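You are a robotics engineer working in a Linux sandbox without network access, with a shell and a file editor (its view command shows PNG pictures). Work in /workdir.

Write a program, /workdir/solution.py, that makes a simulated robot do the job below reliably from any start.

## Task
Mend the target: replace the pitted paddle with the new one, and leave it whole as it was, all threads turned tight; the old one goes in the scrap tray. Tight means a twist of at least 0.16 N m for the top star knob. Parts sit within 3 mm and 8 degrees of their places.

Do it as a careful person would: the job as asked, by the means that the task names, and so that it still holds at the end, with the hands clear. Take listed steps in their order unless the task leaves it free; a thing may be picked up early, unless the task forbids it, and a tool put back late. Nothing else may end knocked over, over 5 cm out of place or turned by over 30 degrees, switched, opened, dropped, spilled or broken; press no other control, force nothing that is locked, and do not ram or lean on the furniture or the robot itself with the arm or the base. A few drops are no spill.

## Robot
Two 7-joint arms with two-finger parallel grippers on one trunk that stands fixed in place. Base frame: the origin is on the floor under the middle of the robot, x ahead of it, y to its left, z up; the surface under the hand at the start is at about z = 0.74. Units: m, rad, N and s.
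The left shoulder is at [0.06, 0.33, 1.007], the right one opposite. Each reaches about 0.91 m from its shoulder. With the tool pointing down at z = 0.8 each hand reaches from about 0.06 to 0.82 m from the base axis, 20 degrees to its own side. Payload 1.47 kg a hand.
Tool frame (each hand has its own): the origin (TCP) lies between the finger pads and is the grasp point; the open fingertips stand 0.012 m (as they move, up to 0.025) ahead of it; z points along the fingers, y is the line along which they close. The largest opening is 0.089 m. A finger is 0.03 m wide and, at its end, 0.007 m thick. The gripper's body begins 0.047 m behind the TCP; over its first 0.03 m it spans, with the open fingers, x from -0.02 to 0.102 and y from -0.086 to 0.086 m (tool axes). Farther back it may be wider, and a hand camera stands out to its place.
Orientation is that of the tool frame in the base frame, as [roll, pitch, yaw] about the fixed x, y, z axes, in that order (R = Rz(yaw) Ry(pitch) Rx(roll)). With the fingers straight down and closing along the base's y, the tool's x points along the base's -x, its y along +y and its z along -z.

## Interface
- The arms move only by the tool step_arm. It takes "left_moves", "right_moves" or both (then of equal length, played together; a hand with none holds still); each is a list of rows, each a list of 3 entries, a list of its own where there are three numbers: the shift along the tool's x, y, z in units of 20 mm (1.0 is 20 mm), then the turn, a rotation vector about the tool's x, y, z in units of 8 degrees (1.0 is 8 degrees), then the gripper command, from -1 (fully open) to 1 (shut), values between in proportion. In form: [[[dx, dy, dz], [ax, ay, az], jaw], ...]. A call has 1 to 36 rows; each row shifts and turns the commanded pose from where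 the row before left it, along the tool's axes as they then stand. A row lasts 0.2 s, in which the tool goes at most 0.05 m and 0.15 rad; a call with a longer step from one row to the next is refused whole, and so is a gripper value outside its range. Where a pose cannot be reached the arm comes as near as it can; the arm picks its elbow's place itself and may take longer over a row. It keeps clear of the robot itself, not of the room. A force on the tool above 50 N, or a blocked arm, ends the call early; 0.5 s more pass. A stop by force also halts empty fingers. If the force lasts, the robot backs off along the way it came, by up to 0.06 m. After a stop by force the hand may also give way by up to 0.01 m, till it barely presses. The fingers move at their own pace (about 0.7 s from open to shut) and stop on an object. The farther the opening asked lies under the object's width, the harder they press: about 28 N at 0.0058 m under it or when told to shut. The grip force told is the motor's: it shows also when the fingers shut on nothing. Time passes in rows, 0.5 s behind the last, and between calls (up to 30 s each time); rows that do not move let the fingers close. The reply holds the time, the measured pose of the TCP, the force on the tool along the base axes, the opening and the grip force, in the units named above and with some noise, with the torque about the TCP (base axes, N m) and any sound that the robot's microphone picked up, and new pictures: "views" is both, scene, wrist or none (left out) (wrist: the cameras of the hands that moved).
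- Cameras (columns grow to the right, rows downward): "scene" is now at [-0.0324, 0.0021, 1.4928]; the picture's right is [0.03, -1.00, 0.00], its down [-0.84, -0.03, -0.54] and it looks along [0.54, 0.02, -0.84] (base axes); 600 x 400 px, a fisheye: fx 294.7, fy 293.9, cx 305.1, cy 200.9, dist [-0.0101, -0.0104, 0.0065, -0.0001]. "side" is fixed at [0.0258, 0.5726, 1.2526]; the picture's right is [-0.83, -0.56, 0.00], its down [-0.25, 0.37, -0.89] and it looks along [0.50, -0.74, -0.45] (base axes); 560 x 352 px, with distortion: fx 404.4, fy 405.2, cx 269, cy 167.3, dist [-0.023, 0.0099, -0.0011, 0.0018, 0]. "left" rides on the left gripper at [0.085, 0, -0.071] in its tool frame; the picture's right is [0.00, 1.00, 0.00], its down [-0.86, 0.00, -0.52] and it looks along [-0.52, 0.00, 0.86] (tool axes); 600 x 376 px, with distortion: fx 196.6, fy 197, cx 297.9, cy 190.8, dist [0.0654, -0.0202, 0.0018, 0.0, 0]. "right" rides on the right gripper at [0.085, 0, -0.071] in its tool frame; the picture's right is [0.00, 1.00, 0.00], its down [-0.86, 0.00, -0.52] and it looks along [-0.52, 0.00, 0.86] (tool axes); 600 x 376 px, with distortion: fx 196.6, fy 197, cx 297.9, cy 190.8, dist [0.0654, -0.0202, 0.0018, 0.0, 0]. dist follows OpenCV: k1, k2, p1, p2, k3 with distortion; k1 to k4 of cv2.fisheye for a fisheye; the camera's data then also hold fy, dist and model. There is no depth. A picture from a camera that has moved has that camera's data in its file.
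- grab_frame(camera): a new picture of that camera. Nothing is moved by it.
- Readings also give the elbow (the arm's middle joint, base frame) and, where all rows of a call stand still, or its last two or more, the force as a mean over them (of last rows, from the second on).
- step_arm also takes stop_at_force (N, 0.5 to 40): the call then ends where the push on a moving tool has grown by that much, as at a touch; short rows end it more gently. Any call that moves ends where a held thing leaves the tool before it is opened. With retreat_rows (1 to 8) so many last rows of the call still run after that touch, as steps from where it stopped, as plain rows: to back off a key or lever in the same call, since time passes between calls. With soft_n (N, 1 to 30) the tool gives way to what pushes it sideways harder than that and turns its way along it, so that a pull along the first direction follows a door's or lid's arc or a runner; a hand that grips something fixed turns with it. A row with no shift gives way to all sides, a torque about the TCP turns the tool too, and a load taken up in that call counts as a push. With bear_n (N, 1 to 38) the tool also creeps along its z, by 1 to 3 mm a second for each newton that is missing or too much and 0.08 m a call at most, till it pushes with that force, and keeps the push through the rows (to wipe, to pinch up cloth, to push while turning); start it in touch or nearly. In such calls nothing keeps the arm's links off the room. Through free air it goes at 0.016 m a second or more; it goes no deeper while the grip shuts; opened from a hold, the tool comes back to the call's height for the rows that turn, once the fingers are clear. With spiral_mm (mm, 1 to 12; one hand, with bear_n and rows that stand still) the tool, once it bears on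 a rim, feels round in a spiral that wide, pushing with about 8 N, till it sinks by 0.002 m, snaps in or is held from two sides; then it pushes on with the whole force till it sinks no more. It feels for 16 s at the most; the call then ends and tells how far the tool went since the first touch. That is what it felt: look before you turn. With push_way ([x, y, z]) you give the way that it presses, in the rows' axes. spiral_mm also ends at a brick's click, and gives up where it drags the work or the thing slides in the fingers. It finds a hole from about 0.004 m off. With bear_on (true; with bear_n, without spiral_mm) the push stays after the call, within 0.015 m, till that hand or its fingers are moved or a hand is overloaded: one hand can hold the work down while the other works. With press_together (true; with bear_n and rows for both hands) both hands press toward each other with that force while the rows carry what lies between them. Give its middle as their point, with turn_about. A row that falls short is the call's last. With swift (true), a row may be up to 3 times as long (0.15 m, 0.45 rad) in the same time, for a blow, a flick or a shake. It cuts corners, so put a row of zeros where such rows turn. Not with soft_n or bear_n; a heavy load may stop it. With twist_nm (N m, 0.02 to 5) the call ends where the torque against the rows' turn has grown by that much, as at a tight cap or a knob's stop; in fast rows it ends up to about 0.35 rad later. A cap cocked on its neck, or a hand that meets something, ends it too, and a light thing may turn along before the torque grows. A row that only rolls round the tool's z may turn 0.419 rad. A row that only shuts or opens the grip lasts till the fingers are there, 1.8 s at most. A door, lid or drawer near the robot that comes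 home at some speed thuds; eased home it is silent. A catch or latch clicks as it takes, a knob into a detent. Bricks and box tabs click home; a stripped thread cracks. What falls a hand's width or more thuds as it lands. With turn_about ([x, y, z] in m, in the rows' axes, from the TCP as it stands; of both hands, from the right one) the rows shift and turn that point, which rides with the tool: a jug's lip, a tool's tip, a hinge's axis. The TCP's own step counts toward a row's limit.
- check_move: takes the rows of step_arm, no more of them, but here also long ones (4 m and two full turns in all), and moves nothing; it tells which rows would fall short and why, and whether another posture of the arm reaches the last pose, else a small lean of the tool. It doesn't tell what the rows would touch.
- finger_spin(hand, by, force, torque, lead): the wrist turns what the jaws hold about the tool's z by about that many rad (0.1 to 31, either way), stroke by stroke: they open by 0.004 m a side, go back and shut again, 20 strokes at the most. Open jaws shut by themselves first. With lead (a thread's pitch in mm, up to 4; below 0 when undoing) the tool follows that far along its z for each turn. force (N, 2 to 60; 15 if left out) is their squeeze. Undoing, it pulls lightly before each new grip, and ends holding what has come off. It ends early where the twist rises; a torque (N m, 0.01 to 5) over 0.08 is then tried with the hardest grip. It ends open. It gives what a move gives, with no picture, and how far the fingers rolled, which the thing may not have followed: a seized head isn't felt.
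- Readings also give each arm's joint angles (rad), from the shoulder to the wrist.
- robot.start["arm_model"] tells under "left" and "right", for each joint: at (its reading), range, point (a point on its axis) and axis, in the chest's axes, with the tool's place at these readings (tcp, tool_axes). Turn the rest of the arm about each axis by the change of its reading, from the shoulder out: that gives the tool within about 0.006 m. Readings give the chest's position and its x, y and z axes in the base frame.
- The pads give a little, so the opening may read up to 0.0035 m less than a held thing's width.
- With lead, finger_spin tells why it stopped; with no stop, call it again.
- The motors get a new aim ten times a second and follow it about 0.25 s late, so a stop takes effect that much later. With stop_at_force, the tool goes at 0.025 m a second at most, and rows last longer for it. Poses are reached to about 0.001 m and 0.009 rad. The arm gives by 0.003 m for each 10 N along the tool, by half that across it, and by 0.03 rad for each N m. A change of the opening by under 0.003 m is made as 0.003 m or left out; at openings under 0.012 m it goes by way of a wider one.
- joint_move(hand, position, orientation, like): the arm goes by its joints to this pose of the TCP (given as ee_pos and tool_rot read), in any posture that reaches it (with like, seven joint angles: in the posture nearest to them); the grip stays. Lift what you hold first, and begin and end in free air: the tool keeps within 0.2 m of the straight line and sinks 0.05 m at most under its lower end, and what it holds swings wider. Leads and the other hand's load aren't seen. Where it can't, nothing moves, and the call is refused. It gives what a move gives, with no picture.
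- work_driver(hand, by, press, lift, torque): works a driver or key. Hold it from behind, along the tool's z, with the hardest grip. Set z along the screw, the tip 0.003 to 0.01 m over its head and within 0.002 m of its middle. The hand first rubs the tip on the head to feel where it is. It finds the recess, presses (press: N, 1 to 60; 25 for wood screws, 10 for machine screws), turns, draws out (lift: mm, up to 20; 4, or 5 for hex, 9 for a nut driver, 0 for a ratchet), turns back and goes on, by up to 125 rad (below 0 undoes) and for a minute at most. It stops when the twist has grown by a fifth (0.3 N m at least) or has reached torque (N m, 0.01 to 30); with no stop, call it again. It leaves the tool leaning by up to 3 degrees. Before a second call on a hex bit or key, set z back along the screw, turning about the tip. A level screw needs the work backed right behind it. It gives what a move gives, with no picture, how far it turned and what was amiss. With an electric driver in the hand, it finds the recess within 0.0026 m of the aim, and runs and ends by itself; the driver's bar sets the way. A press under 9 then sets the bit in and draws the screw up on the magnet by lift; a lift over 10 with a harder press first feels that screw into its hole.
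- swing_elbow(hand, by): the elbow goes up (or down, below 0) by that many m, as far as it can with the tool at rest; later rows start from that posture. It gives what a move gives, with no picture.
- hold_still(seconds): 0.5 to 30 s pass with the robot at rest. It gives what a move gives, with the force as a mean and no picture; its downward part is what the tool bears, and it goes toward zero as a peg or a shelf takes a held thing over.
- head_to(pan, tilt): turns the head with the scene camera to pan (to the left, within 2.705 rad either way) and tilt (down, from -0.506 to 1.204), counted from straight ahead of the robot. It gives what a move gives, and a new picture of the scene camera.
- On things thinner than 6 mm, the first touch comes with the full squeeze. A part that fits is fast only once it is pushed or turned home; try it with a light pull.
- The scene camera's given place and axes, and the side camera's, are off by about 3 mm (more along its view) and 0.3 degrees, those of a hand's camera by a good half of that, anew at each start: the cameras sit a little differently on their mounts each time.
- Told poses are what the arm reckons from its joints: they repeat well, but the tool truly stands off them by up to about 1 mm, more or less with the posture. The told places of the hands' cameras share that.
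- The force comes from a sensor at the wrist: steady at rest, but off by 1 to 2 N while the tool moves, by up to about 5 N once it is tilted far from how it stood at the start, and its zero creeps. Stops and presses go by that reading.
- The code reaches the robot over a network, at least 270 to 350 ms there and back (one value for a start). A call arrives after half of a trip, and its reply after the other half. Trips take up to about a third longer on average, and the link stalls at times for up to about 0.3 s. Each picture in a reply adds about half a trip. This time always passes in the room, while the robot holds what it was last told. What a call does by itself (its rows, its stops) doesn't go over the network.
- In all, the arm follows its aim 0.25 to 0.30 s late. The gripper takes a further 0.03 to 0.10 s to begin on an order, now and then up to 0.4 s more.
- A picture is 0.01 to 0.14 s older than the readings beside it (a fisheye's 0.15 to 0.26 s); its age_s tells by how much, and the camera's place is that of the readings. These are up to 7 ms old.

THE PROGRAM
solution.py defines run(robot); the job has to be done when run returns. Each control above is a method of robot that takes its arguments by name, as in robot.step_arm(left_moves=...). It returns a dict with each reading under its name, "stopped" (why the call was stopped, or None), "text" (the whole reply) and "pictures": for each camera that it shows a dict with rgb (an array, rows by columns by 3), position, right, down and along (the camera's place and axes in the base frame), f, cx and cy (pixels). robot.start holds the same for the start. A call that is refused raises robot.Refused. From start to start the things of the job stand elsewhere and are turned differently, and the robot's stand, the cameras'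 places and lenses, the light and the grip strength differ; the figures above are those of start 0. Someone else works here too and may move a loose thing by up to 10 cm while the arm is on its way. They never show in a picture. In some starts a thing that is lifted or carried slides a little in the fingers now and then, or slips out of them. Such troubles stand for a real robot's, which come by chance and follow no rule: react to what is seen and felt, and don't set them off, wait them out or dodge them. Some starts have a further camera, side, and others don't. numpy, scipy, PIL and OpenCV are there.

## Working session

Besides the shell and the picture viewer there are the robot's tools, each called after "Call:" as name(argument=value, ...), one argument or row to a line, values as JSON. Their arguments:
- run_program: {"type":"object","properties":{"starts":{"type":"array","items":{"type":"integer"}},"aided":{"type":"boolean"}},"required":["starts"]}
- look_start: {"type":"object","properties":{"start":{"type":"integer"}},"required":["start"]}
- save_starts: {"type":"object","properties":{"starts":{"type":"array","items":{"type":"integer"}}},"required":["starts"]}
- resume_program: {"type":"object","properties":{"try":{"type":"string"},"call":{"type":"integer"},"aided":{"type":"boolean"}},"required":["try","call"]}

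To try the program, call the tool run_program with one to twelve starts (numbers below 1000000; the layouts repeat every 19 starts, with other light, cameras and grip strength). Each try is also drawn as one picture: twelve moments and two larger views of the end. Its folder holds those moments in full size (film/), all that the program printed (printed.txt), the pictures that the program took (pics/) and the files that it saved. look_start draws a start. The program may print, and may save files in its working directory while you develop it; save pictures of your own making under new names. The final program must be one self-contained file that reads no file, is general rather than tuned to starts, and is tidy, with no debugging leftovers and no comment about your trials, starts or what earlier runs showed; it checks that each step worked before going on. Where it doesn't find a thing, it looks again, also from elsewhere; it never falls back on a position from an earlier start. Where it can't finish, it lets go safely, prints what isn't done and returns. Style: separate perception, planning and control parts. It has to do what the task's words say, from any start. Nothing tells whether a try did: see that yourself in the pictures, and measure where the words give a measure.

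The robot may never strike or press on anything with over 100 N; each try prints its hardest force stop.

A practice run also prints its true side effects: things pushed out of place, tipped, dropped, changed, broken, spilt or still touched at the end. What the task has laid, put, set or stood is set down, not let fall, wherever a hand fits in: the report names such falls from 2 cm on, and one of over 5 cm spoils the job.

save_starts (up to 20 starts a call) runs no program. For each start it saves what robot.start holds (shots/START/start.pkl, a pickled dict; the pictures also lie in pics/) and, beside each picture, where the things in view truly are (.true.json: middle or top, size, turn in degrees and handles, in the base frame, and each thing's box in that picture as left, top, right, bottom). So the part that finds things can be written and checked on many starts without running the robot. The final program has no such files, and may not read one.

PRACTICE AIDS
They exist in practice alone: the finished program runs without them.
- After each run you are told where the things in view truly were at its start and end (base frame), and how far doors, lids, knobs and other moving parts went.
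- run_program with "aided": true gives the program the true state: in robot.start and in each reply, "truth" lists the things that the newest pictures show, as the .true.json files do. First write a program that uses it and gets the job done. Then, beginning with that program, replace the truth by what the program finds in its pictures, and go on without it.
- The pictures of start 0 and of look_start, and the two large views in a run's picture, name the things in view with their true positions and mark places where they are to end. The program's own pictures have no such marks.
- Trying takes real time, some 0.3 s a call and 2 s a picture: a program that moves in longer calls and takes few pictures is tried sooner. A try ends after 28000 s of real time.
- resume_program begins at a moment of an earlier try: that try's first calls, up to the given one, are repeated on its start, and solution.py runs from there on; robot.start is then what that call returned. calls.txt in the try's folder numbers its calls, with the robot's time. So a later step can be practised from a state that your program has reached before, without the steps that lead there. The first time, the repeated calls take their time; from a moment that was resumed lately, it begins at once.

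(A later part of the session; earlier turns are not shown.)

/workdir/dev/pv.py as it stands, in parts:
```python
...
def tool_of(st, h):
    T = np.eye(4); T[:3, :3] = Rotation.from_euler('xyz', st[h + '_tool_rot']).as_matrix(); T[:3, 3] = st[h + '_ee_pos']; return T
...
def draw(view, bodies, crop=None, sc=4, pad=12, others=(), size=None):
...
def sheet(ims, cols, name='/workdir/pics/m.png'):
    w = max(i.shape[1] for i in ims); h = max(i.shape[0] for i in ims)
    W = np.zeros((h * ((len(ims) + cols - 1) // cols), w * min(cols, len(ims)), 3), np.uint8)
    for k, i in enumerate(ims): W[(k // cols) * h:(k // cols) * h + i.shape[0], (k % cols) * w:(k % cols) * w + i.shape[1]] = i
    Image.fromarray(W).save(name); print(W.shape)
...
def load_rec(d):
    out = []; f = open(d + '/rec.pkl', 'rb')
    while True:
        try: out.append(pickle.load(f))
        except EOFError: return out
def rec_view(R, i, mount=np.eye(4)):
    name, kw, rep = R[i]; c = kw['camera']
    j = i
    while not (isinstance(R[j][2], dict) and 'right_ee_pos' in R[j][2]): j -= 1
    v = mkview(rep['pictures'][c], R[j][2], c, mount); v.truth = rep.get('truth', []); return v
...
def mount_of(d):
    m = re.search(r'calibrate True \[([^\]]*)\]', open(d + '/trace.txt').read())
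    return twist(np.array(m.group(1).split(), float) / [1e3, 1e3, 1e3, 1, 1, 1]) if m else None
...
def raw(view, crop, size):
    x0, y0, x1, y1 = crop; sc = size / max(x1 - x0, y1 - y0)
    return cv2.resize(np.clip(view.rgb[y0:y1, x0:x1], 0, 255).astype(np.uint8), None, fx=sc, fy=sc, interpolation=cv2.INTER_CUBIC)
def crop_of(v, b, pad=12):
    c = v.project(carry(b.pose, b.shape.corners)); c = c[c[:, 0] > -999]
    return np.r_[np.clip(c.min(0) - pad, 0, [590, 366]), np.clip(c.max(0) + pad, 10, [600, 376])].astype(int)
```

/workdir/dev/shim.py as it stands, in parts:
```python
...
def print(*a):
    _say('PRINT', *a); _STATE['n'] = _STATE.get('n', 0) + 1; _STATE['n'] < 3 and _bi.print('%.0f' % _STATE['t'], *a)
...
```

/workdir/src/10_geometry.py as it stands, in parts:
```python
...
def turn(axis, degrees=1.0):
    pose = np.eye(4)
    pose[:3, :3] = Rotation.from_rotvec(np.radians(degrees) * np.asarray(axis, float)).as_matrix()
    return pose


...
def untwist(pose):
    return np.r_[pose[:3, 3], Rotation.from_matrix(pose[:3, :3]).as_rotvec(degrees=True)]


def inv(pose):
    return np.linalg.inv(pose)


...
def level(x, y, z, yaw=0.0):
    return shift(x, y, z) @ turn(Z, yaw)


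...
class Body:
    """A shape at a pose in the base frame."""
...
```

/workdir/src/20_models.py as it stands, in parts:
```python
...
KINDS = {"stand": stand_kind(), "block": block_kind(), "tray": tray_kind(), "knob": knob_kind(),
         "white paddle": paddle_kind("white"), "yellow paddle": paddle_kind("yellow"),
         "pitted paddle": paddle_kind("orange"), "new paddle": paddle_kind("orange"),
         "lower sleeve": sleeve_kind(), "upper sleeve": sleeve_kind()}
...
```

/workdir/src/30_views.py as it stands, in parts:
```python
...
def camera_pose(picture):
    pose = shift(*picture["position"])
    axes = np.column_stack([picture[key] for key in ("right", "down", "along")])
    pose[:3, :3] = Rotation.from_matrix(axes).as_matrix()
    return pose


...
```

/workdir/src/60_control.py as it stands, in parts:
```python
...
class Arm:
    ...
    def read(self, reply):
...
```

```bash
cd /workdir; cat > /tmp/a.py <<'EOF'
exec(open('/workdir/dev/pv.py').read())
R=load_rec('/workdir/runs/042_start24')
st=R[0][2]; lens=inv(tool_of(st,'right'))@camera_pose(st['pictures']['right'])
print(lens, R[158][2].keys(), R[158][2]['text'][:300])
D=[]
for i,r in enumerate(R):
    if r[0]=='grab_frame':
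        p=camera_pose(r[2]['pictures']['right'])@inv(lens); q=tool_of(R[i-1][2],'right') if 'right_ee_pos' in R[i-1][2] else None
        if q is not None:
            D.append(np.linalg.norm(p[:3,3]-q[:3,3])*1000)
            if 140<i<200: print(i,(p[:3,3]-q[:3,3])*1000,untwist(inv(q)@p)[3:],p[:3,3], 'age',r[2]['pictures']['right'].get('age_s'))
print(np.percentile(D,[50,90,99]))
ims=[]
m=mount_of('/workdir/runs/042_start24')
for c in (148,150,171,173,199,280):
    v=rec_view(R,c,m); T=[t for t in v.truth if t['name']=='brass sleeve' and t['centre'][2]<0.76][0]
    b=Body(KINDS['upper sleeve'].shape,level(*T['centre'],T['yaw']+90)@turn(Y,90))
    cr=crop_of(v,b,8); ims+= [raw(v,cr,200),draw(v,[b],cr,size=200)]
sheet(ims[::2]+ims[1::2],6)
EOF
python3 /tmp/a.py
```

```text
[[ 0.    -0.856 -0.517  0.086]
 [ 1.    -0.     0.001 -0.   ]
 [-0.001 -0.517  0.856 -0.07 ]
 [ 0.     0.     0.     1.   ]] dict_keys(['stopped', 'text', 'taken', 'truth', 'pictures']) taken
142 [-0.859 -0.878  0.381] [0.053 0.043 0.036] [ 0.62  -0.069  0.866] age 0.043
146 [-0.704 -0.969  0.459] [0.038 0.057 0.012] [ 0.621 -0.066  0.986] age 0.02
148 [-0.49   0.721 -0.01 ] [-0.005 -0.089 -0.144] [ 0.633 -0.187  0.985] age 0.043
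150 [-0.598  0.975  0.862] [ 0.105 -0.09  -0.029] [ 0.626 -0.201  0.828] age 0.025
158 [-1.843 -0.214  0.03 ] [ 0.135 -0.069  0.056] [ 0.43  -0.048  0.985] age 0.033
160 [-2.183  0.59   0.081] [ 0.088 -0.103  0.047] [ 0.43  -0.047  0.985] age 0.038
168 [-1.604  0.181  0.342] [ 0.146 -0.031  0.039] [ 0.429 -0.048  0.817] age 0.046
171 [-0.32   0.894 -0.101] [-0.045 -0.018 -0.045] [ 0.454 -0.115  0.985] age 0.04
173 [-0.282  1.792 -0.181] [-0.133  0.035 -0.114] [0.411 0.019 0.985] age 0.022
175 [ 0.673  0.177 -0.075] [-0.012  0.033 -0.071] [ 0.32 -0.36  1.1 ] age 0.037
177 [-0.026  0.513  0.112] [ 0.012 -0.027 -0.037] [0.33  0.001 1.1  ] age 0.019
179 [-2.116 -0.269  0.24 ] [ 0.078 -0.094 -0.067] [ 0.537 -0.061  1.1  ] age 0.028
181 [-2.292 -0.365  0.011] [-0.003 -0.075  0.07 ] [ 0.549 -0.42   1.1  ] age 0.034
183 [0.018 0.36  0.342] [-0.08  -0.028  0.071] [ 0.455 -0.114  0.985] age 0.037
185 [-0.009  0.828  0.208] [-0.008  0.043 -0.047] [0.413 0.018 0.985] age 0.043
187 [0.221 0.378 0.362] [ 0.007  0.007 -0.085] [ 0.453 -0.114  0.985] age 0.039
189 [0.209 0.612 0.123] [ 0.004  0.033 -0.043] [0.413 0.018 0.985] age 0.022
191 [0.058 0.419 0.038] [-0.065 -0.006 -0.056] [ 0.572 -0.291  0.985] age 0.036
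193 [-0.949  1.033 -0.122] [ 0.046 -0.033 -0.072] [ 0.592 -0.152  0.985] age 0.041
195 [-0.682 -0.65  -0.34 ] [ 0.151  0.009 -0.037] [ 0.363 -0.034  0.985] age 0.04
197 [-0.909 -1.033 -0.354] [ 0.055  0.018 -0.033] [ 0.5   -0.066  0.985] age 0.045
199 [0.101 0.513 0.174] [-0.053 -0.058 -0.199] [ 0.421 -0.046  0.985] age 0.026
[1.019 2.03  2.72 ]
(400, 1134, 3)
```

View /workdir/pics/m.png

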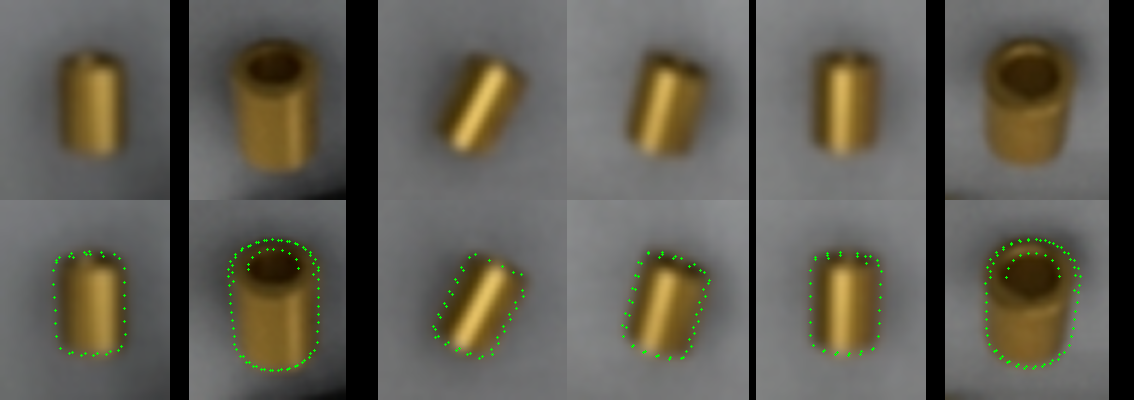

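```bash
cd /workdir && ls && wc -l src/*.py && cat build.sh && cat dev/ed.py
```

```text
__pycache__
build.sh
dev
dump.py
fallback_v2.py
fallback_v3.py
fallback_v4.py
pics
runs
shots
solution.py
src
src_v1
start0
  203 src/10_geometry.py
  121 src/20_models.py
  135 src/30_views.py
  130 src/35_fit.py
  134 src/40_search.py
  241 src/45_scene.py
  293 src/50_planning.py
  157 src/60_control.py
  614 src/70_job.py
 2028 total
#!/bin/sh
cd /workdir; cat src/*.py > solution.py; [ "$1" = dev ] && cat dev/shim.py >> solution.py
[ -n "$2" ] && echo "_RESUME = ('$2', $3)" >> solution.py
[ -n "$EXTRA" ] && cat "$EXTRA" >> solution.py
python3 -m py_compile solution.py; wc -l solution.py
def sub(f, a, b, n=1):
    f = {'g':'src/10_geometry.py','m':'src/20_models.py','v':'src/30_views.py','f':'src/35_fit.py','s':'src/40_search.py','sc':'src/45_scene.py','p':'src/50_planning.py','c':'src/60_control.py','j':'src/70_job.py'}.get(f, f)
    s = open('/workdir/' + f).read(); assert s.count(a) >= 1, (f, a); assert n == 0 or s.count(a) == 1, ('many', f, a)
    open('/workdir/' + f, 'w').write(s.replace(a, b))
```

```bash
cd /workdir && cat src/10_geometry.py src/20_models.py src/30_views.py
```

```text
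import functools
import itertools

import cv2
import numpy as np
from scipy import ndimage
from scipy.spatial import KDTree
from scipy.spatial.transform import Rotation

# ============================================================================
# Geometry: poses are 4 x 4 matrices, lengths are metres, angles are degrees
# ============================================================================

X, Y, Z = np.eye(3)


def shift(x=0.0, y=0.0, z=0.0):
    pose = np.eye(4)
    pose[:3, 3] = x, y, z
    return pose


def turn(axis, degrees=1.0):
    pose = np.eye(4)
    pose[:3, :3] = Rotation.from_rotvec(np.radians(degrees) * np.asarray(axis, float)).as_matrix()
    return pose


def twist(values):
    """A small motion, given as three shifts and a rotation vector."""
    return shift(*values[:3]) @ turn(values[3:])


def untwist(pose):
    return np.r_[pose[:3, 3], Rotation.from_matrix(pose[:3, :3]).as_rotvec(degrees=True)]


def inv(pose):
    return np.linalg.inv(pose)


def carry(pose, points):
    return np.asarray(points, float) @ pose[:3, :3].T + pose[:3, 3]


def unit(vectors):
    return vectors / np.maximum(np.linalg.norm(vectors, axis=-1, keepdims=True), 1e-12)


def wrap(degrees):
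    return (degrees + 180.0) % 360.0 - 180.0


def heading(pose):
    """The compass direction of a pose's x axis."""
    return np.degrees(np.arctan2(pose[1, 0], pose[0, 0]))


def tilt(pose):
    """The angle between a pose's z axis and the vertical."""
    return np.degrees(np.arccos(np.clip(pose[2, 2], -1.0, 1.0)))


def level(x, y, z, yaw=0.0):
    return shift(x, y, z) @ turn(Z, yaw)


def spun(pose, degrees):
    """A pose turned on the spot about the vertical."""
    return level(*pose[:3, 3], degrees) @ shift(*-pose[:3, 3]) @ pose


def gap(a, b):
    """Distance and angle between two poses."""
    step = untwist(inv(a) @ b)
    return np.linalg.norm(step[:3]), np.linalg.norm(step[3:])


def blend(a, b, share):
    pose = a @ turn(untwist(inv(a) @ b)[3:], share)
    pose[:3, 3] = a[:3, 3] + share * (b[:3, 3] - a[:3, 3])
    return pose


class Prism:
    """A convex polygon drawn out along z, of one material (its tint)."""

    FACES = 34

    def __init__(self, polygon, low, high, tint, place=np.eye(4)):
        count = len(polygon)
        below = np.c_[polygon, np.full(count, low)]
        above = np.c_[polygon, np.full(count, high)]
        sides = unit(np.cross(np.roll(below, -1, 0) - below, Z))
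        normals = np.vstack([sides, Z, -Z]) @ place[:3, :3].T
        below, above = carry(place, below), carry(place, above)
        offsets = np.sum(normals * np.vstack([below, above[0], below[0]]), 1)
        spare = self.FACES - count - 2
        self.normals = np.vstack([normals, np.tile(normals[0], (spare, 1))])
        self.offsets = np.r_[offsets, np.full(spare, offsets[0])]
        side = np.arange(count)
        self.starts = np.vstack([above, below, below])
        self.ends = np.vstack([np.roll(above, -1, 0), np.roll(below, -1, 0), above])
        self.between = np.c_[np.tile(side, 3), np.r_[np.repeat([count, count + 1], count), np.roll(side, 1)]]
        self.corners = np.vstack([below, above])
        self.middle = self.corners.mean(0)
        self.tint = tint

    def skin(self, spacing):
        """Points spread over the prism's surface."""
        def run(start, end):
            return np.linspace(start, end, 2 + int(np.linalg.norm(end - start, axis=-1).max() / spacing)).reshape(-1, 3)

        rings = np.split(self.corners, 2)
        rims = [np.vstack([run(a, b) for a, b in zip(ring, np.roll(ring, -1, 0))]) for ring in rings]
        points = np.vstack([run(*rims)] + [run(rim, rim.mean(0)) for rim in rims])
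        return points[np.unique(np.round(points / spacing * 1.5), axis=0, return_index=True)[1]]


def box(xs, ys, zs, tint, place=np.eye(4)):
    (x0, x1), (y0, y1) = sorted(xs), sorted(ys)
    return Prism(np.array([[x0, y0], [x1, y0], [x1, y1], [x0, y1]]), *zs, tint, place)


def cylinder(radius, low, high, tint, place=np.eye(4)):
    angles = np.linspace(0, 2 * np.pi, Prism.FACES - 2, endpoint=False)
    return Prism(1.003 * radius * np.c_[np.cos(angles), np.sin(angles)], low, high, tint, place)


class Shape:
    """A rigid thing made of prisms."""

    def __init__(self, prisms):
        self.prisms = prisms
        self.normals = np.array([p.normals for p in prisms])
        self.offsets = np.array([p.offsets for p in prisms])
        self.corners = np.vstack([p.corners for p in prisms])
        self.tints = np.array([p.tint for p in prisms])
        self.middle = (self.corners.min(0) + self.corners.max(0)) / 2
        self.radius = np.linalg.norm(self.corners - self.middle, axis=1).max()

    def cast(self, eye, rays):
        """For each ray from the eye: how far it goes to the shape, and the tint that it meets."""
        slope = (rays @ self.normals.reshape(-1, 3).T).reshape(len(rays), *self.offsets.shape)
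        slope[np.abs(slope) < 1e-9] = 1e-9
        reach = (self.offsets - self.normals @ eye) / slope
        enter = np.where(slope < 0, reach, -np.inf).max(2)
        leave = np.where(slope > 0, reach, np.inf).min(2)
        enter[(enter > leave) | (enter < 0)] = np.inf
        return enter.min(1), np.where(np.isfinite(enter.min(1)), self.tints[enter.argmin(1)], "")

    def distance(self, points):
        """How far points lie outside the shape, at the least."""
        return np.min([(points @ p.normals.T - p.offsets).max(1) for p in self.prisms], 0)

    def outline(self, eye, spacing):
        """Points on the outlines of the prisms as the eye sees them, with outward directions and tints."""
        points, outward, tints = [], [], []
        for prism in self.prisms:
            facing = (prism.normals @ eye > prism.offsets)[prism.between]
            rim = facing[:, 0] != facing[:, 1]
            if not rim.any():
                continue
            start, run = prism.starts[rim], prism.ends[rim] - prism.starts[rim]
            sight = start + run / 2 - eye
            across = np.cross(run, unit(sight))
            length = np.linalg.norm(across, axis=1) / np.linalg.norm(sight, axis=1)
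            total = np.cumsum(length)
            at = np.arange(spacing / 2, total[-1], spacing)
            edge = np.searchsorted(total, at)
            spots = start[edge] + run[edge] * (1 - (total[edge] - at) / length[edge])[:, None]
            across = unit(across[edge])
            points.append(spots)
            outward.append(across * np.sign(np.sum(across * (spots - prism.middle), 1))[:, None])
            tints += [prism.tint] * len(at)
        return np.vstack(points), np.vstack(outward), np.array(tints, dtype=self.tints.dtype)


class Body:
    """A shape at a pose in the base frame."""

    def __init__(self, shape, pose):
        self.shape, self.pose = shape, pose

    @property
    def place(self):
        return self.pose[:3, 3]

    @property
    def middle(self):
        return carry(self.pose, self.shape.middle)

    @property
    def peak(self):
        corners = carry(self.pose, self.shape.corners)
        return corners[corners[:, 2].argmax()]

    def distance(self, points):
        result = np.linalg.norm(points - self.middle, axis=1) - self.shape.radius
        near = result < 0.05
        if near.any():
            result[near] = self.shape.distance(carry(inv(self.pose), points[near]))
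        return result


# ============================================================================
# Models: the sizes of the things and of the hand
# ============================================================================

TABLE = 0.74
HUB_RADIUS, HUB_HALF, BORE_RADIUS = 0.010, 0.013, 0.005
DISC_AT, DISC_RADIUS, PLATE_HALF, ARM_HALF = 0.068, 0.0222, 0.0015, 0.006
SLEEVE_RADIUS, SLEEVE_HALF, CHAMFER = 0.009, 0.011, 0.0009
KNOB_RADIUS, KNOB_HALF, BOSS_RADIUS = 0.0168, 0.014, 0.009
POST_TOP, THREAD_PITCH, THREAD_LEAD_IN, THREAD_TURNS = 0.172, 0.00125, 0.004, 6.0
TRAY_HALF, TRAY_LIP, TRAY_RIM, TRAY_FLOOR = (0.075, 0.090), 0.004, 0.030, 0.004

OPEN, PALM = 0.0888, 0.047
DOWN = turn(Y, 180)


def both(size):
    return -size, size


def tube(radius, half, tint):
    return [cylinder(radius, *both(half - CHAMFER), tint), cylinder(radius - CHAMFER, *both(half), tint),
            cylinder(BORE_RADIUS, *both(half + 0.00005), "bore")]


class Kind:
    """A sort of thing: its shape, the coloured mark to look for, the ways it can lie, and the turn that repeats it.

    A part that goes on the post has its origin in the middle of its bore, which runs along z. It is 2 * half long
    and girth wide where it is gripped."""

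    def __init__(self, prisms, mark, rests, period=360, half=0.0, girth=0.0, reversible=False):
        self.shape, self.mark = Shape(prisms), Shape(mark)
        self.rests = [shift(z=TABLE) @ rest for rest in rests]
        self.period, self.half, self.girth, self.reversible = period, half, girth, reversible


def paddle_kind(tint):
    blade = [box((HUB_RADIUS - 0.001, DISC_AT - DISC_RADIUS + 0.002), both(PLATE_HALF), both(ARM_HALF), tint),
             cylinder(DISC_RADIUS, *both(PLATE_HALF), tint, shift(DISC_AT) @ turn(X, 90))]
    rests = shift(z=0.014) @ turn(Y, -7), shift(z=HUB_RADIUS) @ turn(Y, 3) @ turn(X, 90)
    rests = [shift(z=raised) @ rest for raised in (0, 0.012) for rest in rests]
    return Kind(tube(HUB_RADIUS, HUB_HALF, "steel") + blade, blade, rests, 360, HUB_HALF, 2 * HUB_RADIUS, True)


def sleeve_kind():
    prisms = tube(SLEEVE_RADIUS, SLEEVE_HALF, "brass")
    rests = shift(z=SLEEVE_HALF), shift(z=SLEEVE_RADIUS) @ turn(Y, 90)
    return Kind(prisms, prisms[:1], rests, 180, SLEEVE_HALF, 2 * SLEEVE_RADIUS, True)


def knob_kind():
    top = KNOB_HALF - 0.0012
    prisms = [cylinder(BOSS_RADIUS, -KNOB_HALF, 0, "black"), cylinder(0.0142, 0, top, "black")]
    prisms += [cylinder(0.005, 0, top, "black", turn(Z, 30 + 60 * i) @ shift(KNOB_RADIUS - 0.005)) for i in range(6)]
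    rests = [shift(z=height) @ turn(Y, lean) for height, lean in ((0.014, 0), (0.014, 180), (0.014, 63), (0.016, 90))]
    return Kind(prisms, prisms, rests, 360, KNOB_HALF, 2 * KNOB_RADIUS)


def stand_kind():
    base = box(both(0.075), both(0.060), (0, 0.010), "black")
    return Kind([base, cylinder(0.009, 0.010, 0.036, "black"), cylinder(0.004, 0.036, POST_TOP, "steel")],
                [base], [np.eye(4)])


def block_kind():
    plate = box(both(0.055), both(0.105), (0, 0.014), "wood")
    pegs = [cylinder(radius, 0.014, top, "wood", shift(-0.035, y))
            for y in (-0.075, 0.0, 0.075) for radius, top in ((0.009, 0.025), (0.0045, 0.050))]
    return Kind([plate] + pegs, [plate], [np.eye(4)], 180)


def tray_kind():
    x, y = TRAY_HALF
    prisms = [box(both(x), both(y), (0, TRAY_FLOOR), "red")]
    for side, (inner, outer, low) in itertools.product((-1, 1), ((0.002, 0, 0), (0.001, TRAY_LIP, TRAY_RIM - 0.003))):
        prisms.append(box((side * (x - inner), side * (x + outer)), both(y), (low, TRAY_RIM), "red"))
        prisms.append(box(both(x), (side * (y - inner), side * (y + outer)), (low, TRAY_RIM), "red"))
    return Kind(prisms, [box(both(x + TRAY_LIP), both(y + TRAY_LIP), (0, TRAY_RIM), "red")], [np.eye(4)], 180)


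KINDS = {"stand": stand_kind(), "block": block_kind(), "tray": tray_kind(), "knob": knob_kind(),
         "white paddle": paddle_kind("white"), "yellow paddle": paddle_kind("yellow"),
         "pitted paddle": paddle_kind("orange"), "new paddle": paddle_kind("orange"),
         "lower sleeve": sleeve_kind(), "upper sleeve": sleeve_kind()}

# Where each part sits on the stand, from the bottom up.
SEATS = {"white paddle": shift(z=0.049), "lower sleeve": shift(z=0.073), "pitted paddle": level(0, 0, 0.097, 180),
         "upper sleeve": shift(z=0.121), "yellow paddle": shift(z=0.145), "knob": shift(z=0.174)}
AS_FOUND = tuple(SEATS)
AS_MENDED = tuple(name.replace("pitted", "new") for name in SEATS)
SEATS["new paddle"] = SEATS["pitted paddle"]


def is_paddle(name):
    return name.endswith("paddle")


def tip_reach(width):
    """How far the fingertips stand ahead of the tool's origin; they swing on a parallel linkage."""
    return np.sqrt(0.055 ** 2 - (width / 2 - 0.009) ** 2) - 0.0297


@functools.lru_cache(maxsize=None)
def hand_shape(width):
    """The two fingers, then the palm, the wrist and the camera's bracket, drawn out backwards."""
    tip, half = tip_reach(width), width / 2
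    finger = np.array([[half, tip], [half, tip - 0.075], [half + 0.042, tip - 0.075], [half + 0.007, tip]])
    upright = turn(Z, 90) @ turn(X, 90)
    return Shape([Prism(finger, *both(0.015), "hand", turn(Z, side) @ upright) for side in (0, 180)] + [
        box(both(0.021), both(half + 0.042), (-0.2, -PALM), "hand"),
        cylinder(0.045, -0.2, -0.077, "hand"),
        box((0.03, 0.103), both(0.035), (-0.2, -PALM), "hand")])


@functools.lru_cache(maxsize=None)
def hand_skin(width):
    prisms = hand_shape(width).prisms
    return np.vstack([p.skin(0.004) for p in prisms[:2]] + [p.skin(0.012) for p in prisms[2:]])


# ============================================================================
# Perception: pictures and their colours
# ============================================================================

# Hue, its tolerance, and the least saturation of each coloured material.
HUES = {"red": (0.5, 5, 0.40), "orange": (16, 5, 0.42), "wood": (31.5, 4, 0.25),
        "brass": (46, 11, 0.30), "yellow": (49.5, 7, 0.45)}


def ramp(values, zero, one):
    return np.clip((values - zero) / (one - zero), 0.0, 1.0)


def sample(image, pixels):
    """Bilinear samples of an image at an array of pixels."""
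    flat = np.asarray(pixels, np.float32).reshape(-1, 2)
    count = len(flat)
    flat = np.vstack([flat, np.zeros((-count % 1024 or 1024, 2), np.float32)]).reshape(-1, 1024, 2)
    values = cv2.remap(image, flat, None, cv2.INTER_LINEAR)
    return values.reshape(-1, *image.shape[2:])[:count].reshape(*pixels.shape[:-1], *image.shape[2:])


def without_cast(rgb):
    """The picture balanced so that its commonest light colour is grey."""
    colours = rgb[::4, ::4].reshape(-1, 3)
    logs = np.log(colours[(colours.mean(1) > 50) & (colours.max(1) < 250)] + 4.0)
    chroma, cast = logs - logs.mean(1, keepdims=True), np.zeros(3)
    for width in (0.15, 0.1, 0.06, 0.04):
        weights = np.exp(-0.5 * np.sum((chroma - cast) ** 2, 1) / width ** 2) + 1e-12
        cast = weights @ chroma / weights.sum()
    return (rgb / np.exp(cast)).astype(np.float32)


def first_hit(bodies, eye, points):
    """Range and tint of what the eye meets first on its way through each point."""
    ranges, tints = np.full(len(points), np.inf), np.full(len(points), "", dtype="U8")
    for body in bodies:
        back = inv(body.pose)
        origin = carry(back, eye)
        rays = unit(carry(back, points) - origin)
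        near = np.linalg.norm(np.cross(rays, body.shape.middle - origin), axis=1) < body.shape.radius
        if near.any():
            reach, tint = body.shape.cast(origin, rays[near])
            closer = reach < ranges[near]
            index = np.flatnonzero(near)[closer]
            ranges[index], tints[index] = reach[closer], tint[closer]
    return ranges, tints


def camera_pose(picture):
    pose = shift(*picture["position"])
    axes = np.column_stack([picture[key] for key in ("right", "down", "along")])
    pose[:3, :3] = Rotation.from_matrix(axes).as_matrix()
    return pose


class View:
    """One picture from a hand's camera; mount is how the camera truly sits against its told place."""

    def __init__(self, picture, mount, hand):
        self.rgb = without_cast(np.asarray(picture["rgb"], np.float32))
        self.told = camera_pose(picture)
        self.pose = self.told @ mount
        self.focal = np.array([picture["f"], picture.get("fy", picture["f"])])
        self.centre = np.array([picture["cx"], picture["cy"]])
        self.dist = np.r_[np.asarray(picture.get("dist", []), float), np.zeros(5)]
        self.hands, self.likenesses = [hand], {}
        self.rgb *= 128 / self.table_brightness()
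        self.smooth = cv2.GaussianBlur(np.dstack([self.rgb, 400 * (self.rgb.mean(2) / 255) ** 2]), (0, 0), 0.6)

    @property
    def eye(self):
        return self.pose[:3, 3]

    def stretch(self, r):
        """How much the lens scales a ray that runs r off its axis for each unit along it."""
        k = self.dist
        return 1 + r * r * (k[0] + r * r * (k[1] + r * r * k[4]))

    def project(self, points):
        """Pixels of points in the base frame; points that the camera cannot see land far outside."""
        local = carry(inv(self.pose), points)
        depth = np.maximum(local[..., 2], 1e-6)
        x, y = local[..., 0] / depth, local[..., 1] / depth
        r = np.clip(np.hypot(x, y), 1e-9, 100)
        scale, (p, q) = self.stretch(r), self.dist[2:4]
        u = x * scale + 2 * p * x * y + q * (r * r + 2 * x * x)
        v = y * scale + 2 * q * x * y + p * (r * r + 2 * y * y)
        return np.where((r < 1.75)[..., None], np.stack([u, v], -1) * self.focal + self.centre, -1000.0)

    def inside(self, pixels, margin=2):
        rows, columns = self.rgb.shape[:2]
        return np.all((pixels > margin) & (pixels < np.array([columns, rows]) - 1 - margin), -1)

    def table_brightness(self):
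        pixels = self.project(np.mgrid[0.25:0.65:0.01, -0.5:0.3:0.01, TABLE:TABLE:1j].reshape(3, -1).T)
        colours = sample(self.rgb, pixels[self.inside(pixels)])
        grey = colours.mean(1)[np.ptp(colours, axis=1) < 0.15 * colours.mean(1)]
        if len(grey) < 30:
            grey = self.rgb.mean(2)
        return np.median(grey[grey > 0.6 * np.percentile(grey, 80)])

    def likeness(self, tint):
        """For each pixel, from 0 to 1, how much it looks like that material."""
        if tint not in self.likenesses:
            self.likenesses[tint] = self.classify(tint)
        return self.likenesses[tint]

    def classify(self, tint):
        rgb = self.smooth[..., :3]
        red, green, blue = np.moveaxis(rgb, 2, 0)
        value = rgb.max(2) / 128
        saturation = np.ptp(rgb, axis=2) / (rgb.max(2) + 8)
        if tint == "black":
            return ramp(value, 0.68, 0.55) * ramp(saturation, 0.3, 0.2)
        if tint == "table":
            steepness = ndimage.gaussian_gradient_magnitude(value, 1.0)
            return (ramp(value, 0.55, 0.65) * ramp(value, 1.55, 1.4) * ramp(saturation, 0.17, 0.11)
                    * ramp(steepness, 0.03, 0.018))
        hue, tolerance, least = HUES[tint]
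        off = np.abs(np.degrees(np.arctan2(3 ** 0.5 * (green - blue), 2 * red - green - blue)) - hue)
        return ramp(off, 1.6 * tolerance, tolerance) * ramp(saturation, 0.6 * least, least)

    def clear_of(self, bodies):
        """1 where the picture shows neither the hand nor one of the bodies, else 0."""
        rows, columns = self.rgb.shape[:2]
        flat = (np.mgrid[1:rows:3, 1:columns:3][::-1].transpose(1, 2, 0) - self.centre) / self.focal
        radii = np.linspace(1e-6, 1.75, 100)
        seen = np.linalg.norm(flat, axis=2, keepdims=True) + 1e-9
        rays = np.dstack([flat / seen * np.interp(seen, radii * self.stretch(radii), radii), np.ones_like(seen)])
        ranges, _ = first_hit(self.hands + list(bodies), self.eye, carry(self.pose, rays.reshape(-1, 3)))
        clear = np.isinf(ranges).reshape(seen.shape[:2]).astype(np.float32)
        return cv2.erode(cv2.resize(clear, (columns, rows), interpolation=cv2.INTER_NEAREST), np.ones((7, 7)))
```

```bash
cd /workdir && cat src/60_control.py
```

```text
# ============================================================================
# Control: one arm
# ============================================================================

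class Setback(Exception):
    """A step went wrong in a way that another attempt may mend."""


OUT_OF_REACH = "out of reach"


class Arm:
    """Moves one hand. The aim is the pose last commanded, from which the next rows start."""

    STRIDE, SWING, ROLL = 0.045, 8.2, 23.5
    UNITS = np.array([0.02] * 3 + [8.0] * 3)
    GRAIN = np.array([0.0001] * 3 + [0.01] * 3)

    def __init__(self, robot, side):
        self.robot, self.side = robot, side
        self.read(robot.start)
        self.aim, self.opening, self.strayed = self.pose, OPEN, False
        self.lens = inv(self.pose) @ camera_pose(robot.start["pictures"][side])

    def read(self, reply):
        self.pose = shift(*reply[self.side + "_ee_pos"])
        self.pose[:3, :3] = Rotation.from_euler("xyz", reply[self.side + "_tool_rot"]).as_matrix()
        self.width = reply[self.side + "_grip_width"]
        self.force = np.array(reply[self.side + "_contact_force"])
        self.torque = reply[self.side + "_ft_torque"][2]
        self.joints = np.degrees(reply[self.side + "_joint angles"])
        self.stopped = reply.get("stopped") or (OUT_OF_REACH if OUT_OF_REACH in reply.get("text", "") else "")

    @property
    def place(self):
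        return self.pose[:3, 3]

    @property
    def body(self):
        return Body(hand_shape(round(self.width, 3)), self.pose)

    @property
    def yaw(self):
        """The right tool's yaw, counted through the turn that its wrist has made."""
        rough = bearing(self.place) - 175 - self.joints[6]
        return rough + wrap(tool_yaw(self.aim) - rough)

    @property
    def contorted(self):
        """Whether the shoulder has wound itself far toward the ends of its joints."""
        return np.abs(self.joints[[0, 2]]).max() > 100

    def follow(self, poses, openings=None, **options):
        """Goes through the poses, one row each; tells whether the arm stopped short.

        The robot takes a row to the nearest grain, so what is left over is carried into the next row."""
        openings = openings or [self.opening] * len(poses)
        for first in range(0, len(poses), 36):
            start, end, rows = self.aim, self.aim, []
            for pose, opening in zip(poses[first:first + 36], openings[first:]):
                step = np.round(untwist(inv(end) @ pose) / self.GRAIN) * self.GRAIN
                end = end @ twist(step)
                jaw = float(np.clip(1 - 2 * opening / OPEN, -1, 1))
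                rows.append((step / self.UNITS).reshape(2, 3).tolist() + [jaw])
            self.read(self.robot.step_arm(**{self.side + "_moves": rows}, **options))
            self.aim, self.opening = end, opening
            if "row's line" in self.stopped:
                way = self.aim[:3, 3] - start[:3, 3]
                self.aim = blend(start, self.aim, (self.place - start[:3, 3]) @ way / max(way @ way, 1e-12))
            elif self.stopped or "spiral_mm" in options:
                self.aim = self.pose
            elif "bear_n" in options:
                self.aim = shift(z=self.place[2] - self.aim[2, 3] - 0.0003 * options["bear_n"]) @ self.aim
            if "left the tool" in self.stopped:
                raise Setback("the part slipped out of the fingers")
            if self.stopped:
                return True
        return False

    def line(self, start, end, stride=STRIDE):
        distance, angle = gap(start, end)
        count = max(int(np.ceil(max(distance / stride, angle / self.SWING))), 1)
        return [blend(start, end, (i + 1) / count) for i in range(count)]

    def run(self, poses, openings=None):
        """Goes through the poses in free air, and makes up for a small miss."""
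        stopped = self.follow(poses, openings)
        if not stopped and 0.0035 < gap(self.pose, poses[-1])[0] < 0.015:
            self.aim = self.pose
            stopped = self.follow(self.line(self.aim, poses[-1]))
        if stopped or gap(self.pose, poses[-1])[0] > 0.006 or gap(self.pose, poses[-1])[1] > 3:
            self.aim, self.strayed = self.pose, True
            raise Setback(f"the {self.side} arm did not get where it was sent")

    def move(self, target, stride=STRIDE):
        self.run(self.line(self.aim, target, stride))

    def travel(self, target, opening=None):
        """Rises above everything, then crosses to the target, turning the way that the wrist allows."""
        start = overhead(self.aim)
        poses = self.line(self.aim, start) + [start] if gap(start, self.aim)[0] > 0.003 else []
        rising = len(poses)
        first, last = self.yaw, wrist_yaw(target)
        leans = spun(start, -first), spun(target, -last)
        distance, angle = gap(*leans)
        count = max(int(np.ceil(max(distance / self.STRIDE, (angle + abs(last - first)) / self.SWING))), 1)
        for share in np.arange(1, count + 1) / count:
            poses.append(spun(blend(*leans, share), first + share * (last - first)))
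        self.run(poses, [self.opening] * rising + [self.opening if opening is None else opening] * count)

    def feel(self, target, force, stride=0.005):
        """Goes slowly toward the target; tells whether it met something on the way."""
        return self.follow(self.line(self.aim, target, stride), stop_at_force=force)

    def rise(self, height, forces):
        """Feels its way straight up to a height, pulling with each force in turn; tells whether it came free."""
        target = shift(z=height - self.aim[2, 3]) @ self.aim
        return any(not self.feel(target, force) for force in forces)

    def trimmed(self, target):
        """A target moved sideways by as much as the hand now falls short of its aim."""
        return shift(*self.aim[:2, 3] - self.place[:2]) @ target

    def grip(self, opening):
        self.follow([self.aim], [opening])

    @property
    def pinches(self):
        """Whether the shut fingers have a paddle's disc between them."""
        return PLATE_HALF < self.width < 4 * PLATE_HALF

    def seek_hole(self, force, millimetres):
        """Bears down, feels round for the way on, and pushes as far as it goes."""
        self.follow([self.aim] * 5, bear_n=force, spiral_mm=millimetres, push_way=(self.aim[:3, :3].T @ -Z).tolist())

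    @staticmethod
    def arc(start, degrees, step, lead=0.0):
        """Poses that turn on the spot about the vertical, sinking by lead in each clockwise turn."""
        angles = np.linspace(0, degrees, max(int(np.ceil(abs(degrees) / step)), 1) + 1)[1:]
        return [shift(z=lead * angle / 360) @ spun(start, angle) for angle in angles]

    def reposture(self, target, like):
        """Goes by the joints, in the posture nearest to the given one."""
        orientation, self.strayed = Rotation.from_matrix(target[:3, :3]).as_euler("xyz"), False
        self.read(self.robot.joint_move(hand=self.side, position=target[:3, 3].tolist(),
                                        orientation=orientation.tolist(), like=like))
        self.aim = target if gap(self.pose, target)[0] < 0.003 else self.pose

    def picture(self):
        """A picture from the hand's camera, whose place also tells where the hand has come to rest."""
        picture = self.robot.grab_frame(camera=self.side)["pictures"][self.side]
        self.pose = camera_pose(picture) @ inv(self.lens)
        if gap(self.pose, self.aim)[0] > 0.0018:
            self.aim = shift(*self.place - self.aim[:3, 3]) @ self.aim
        return picture
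```

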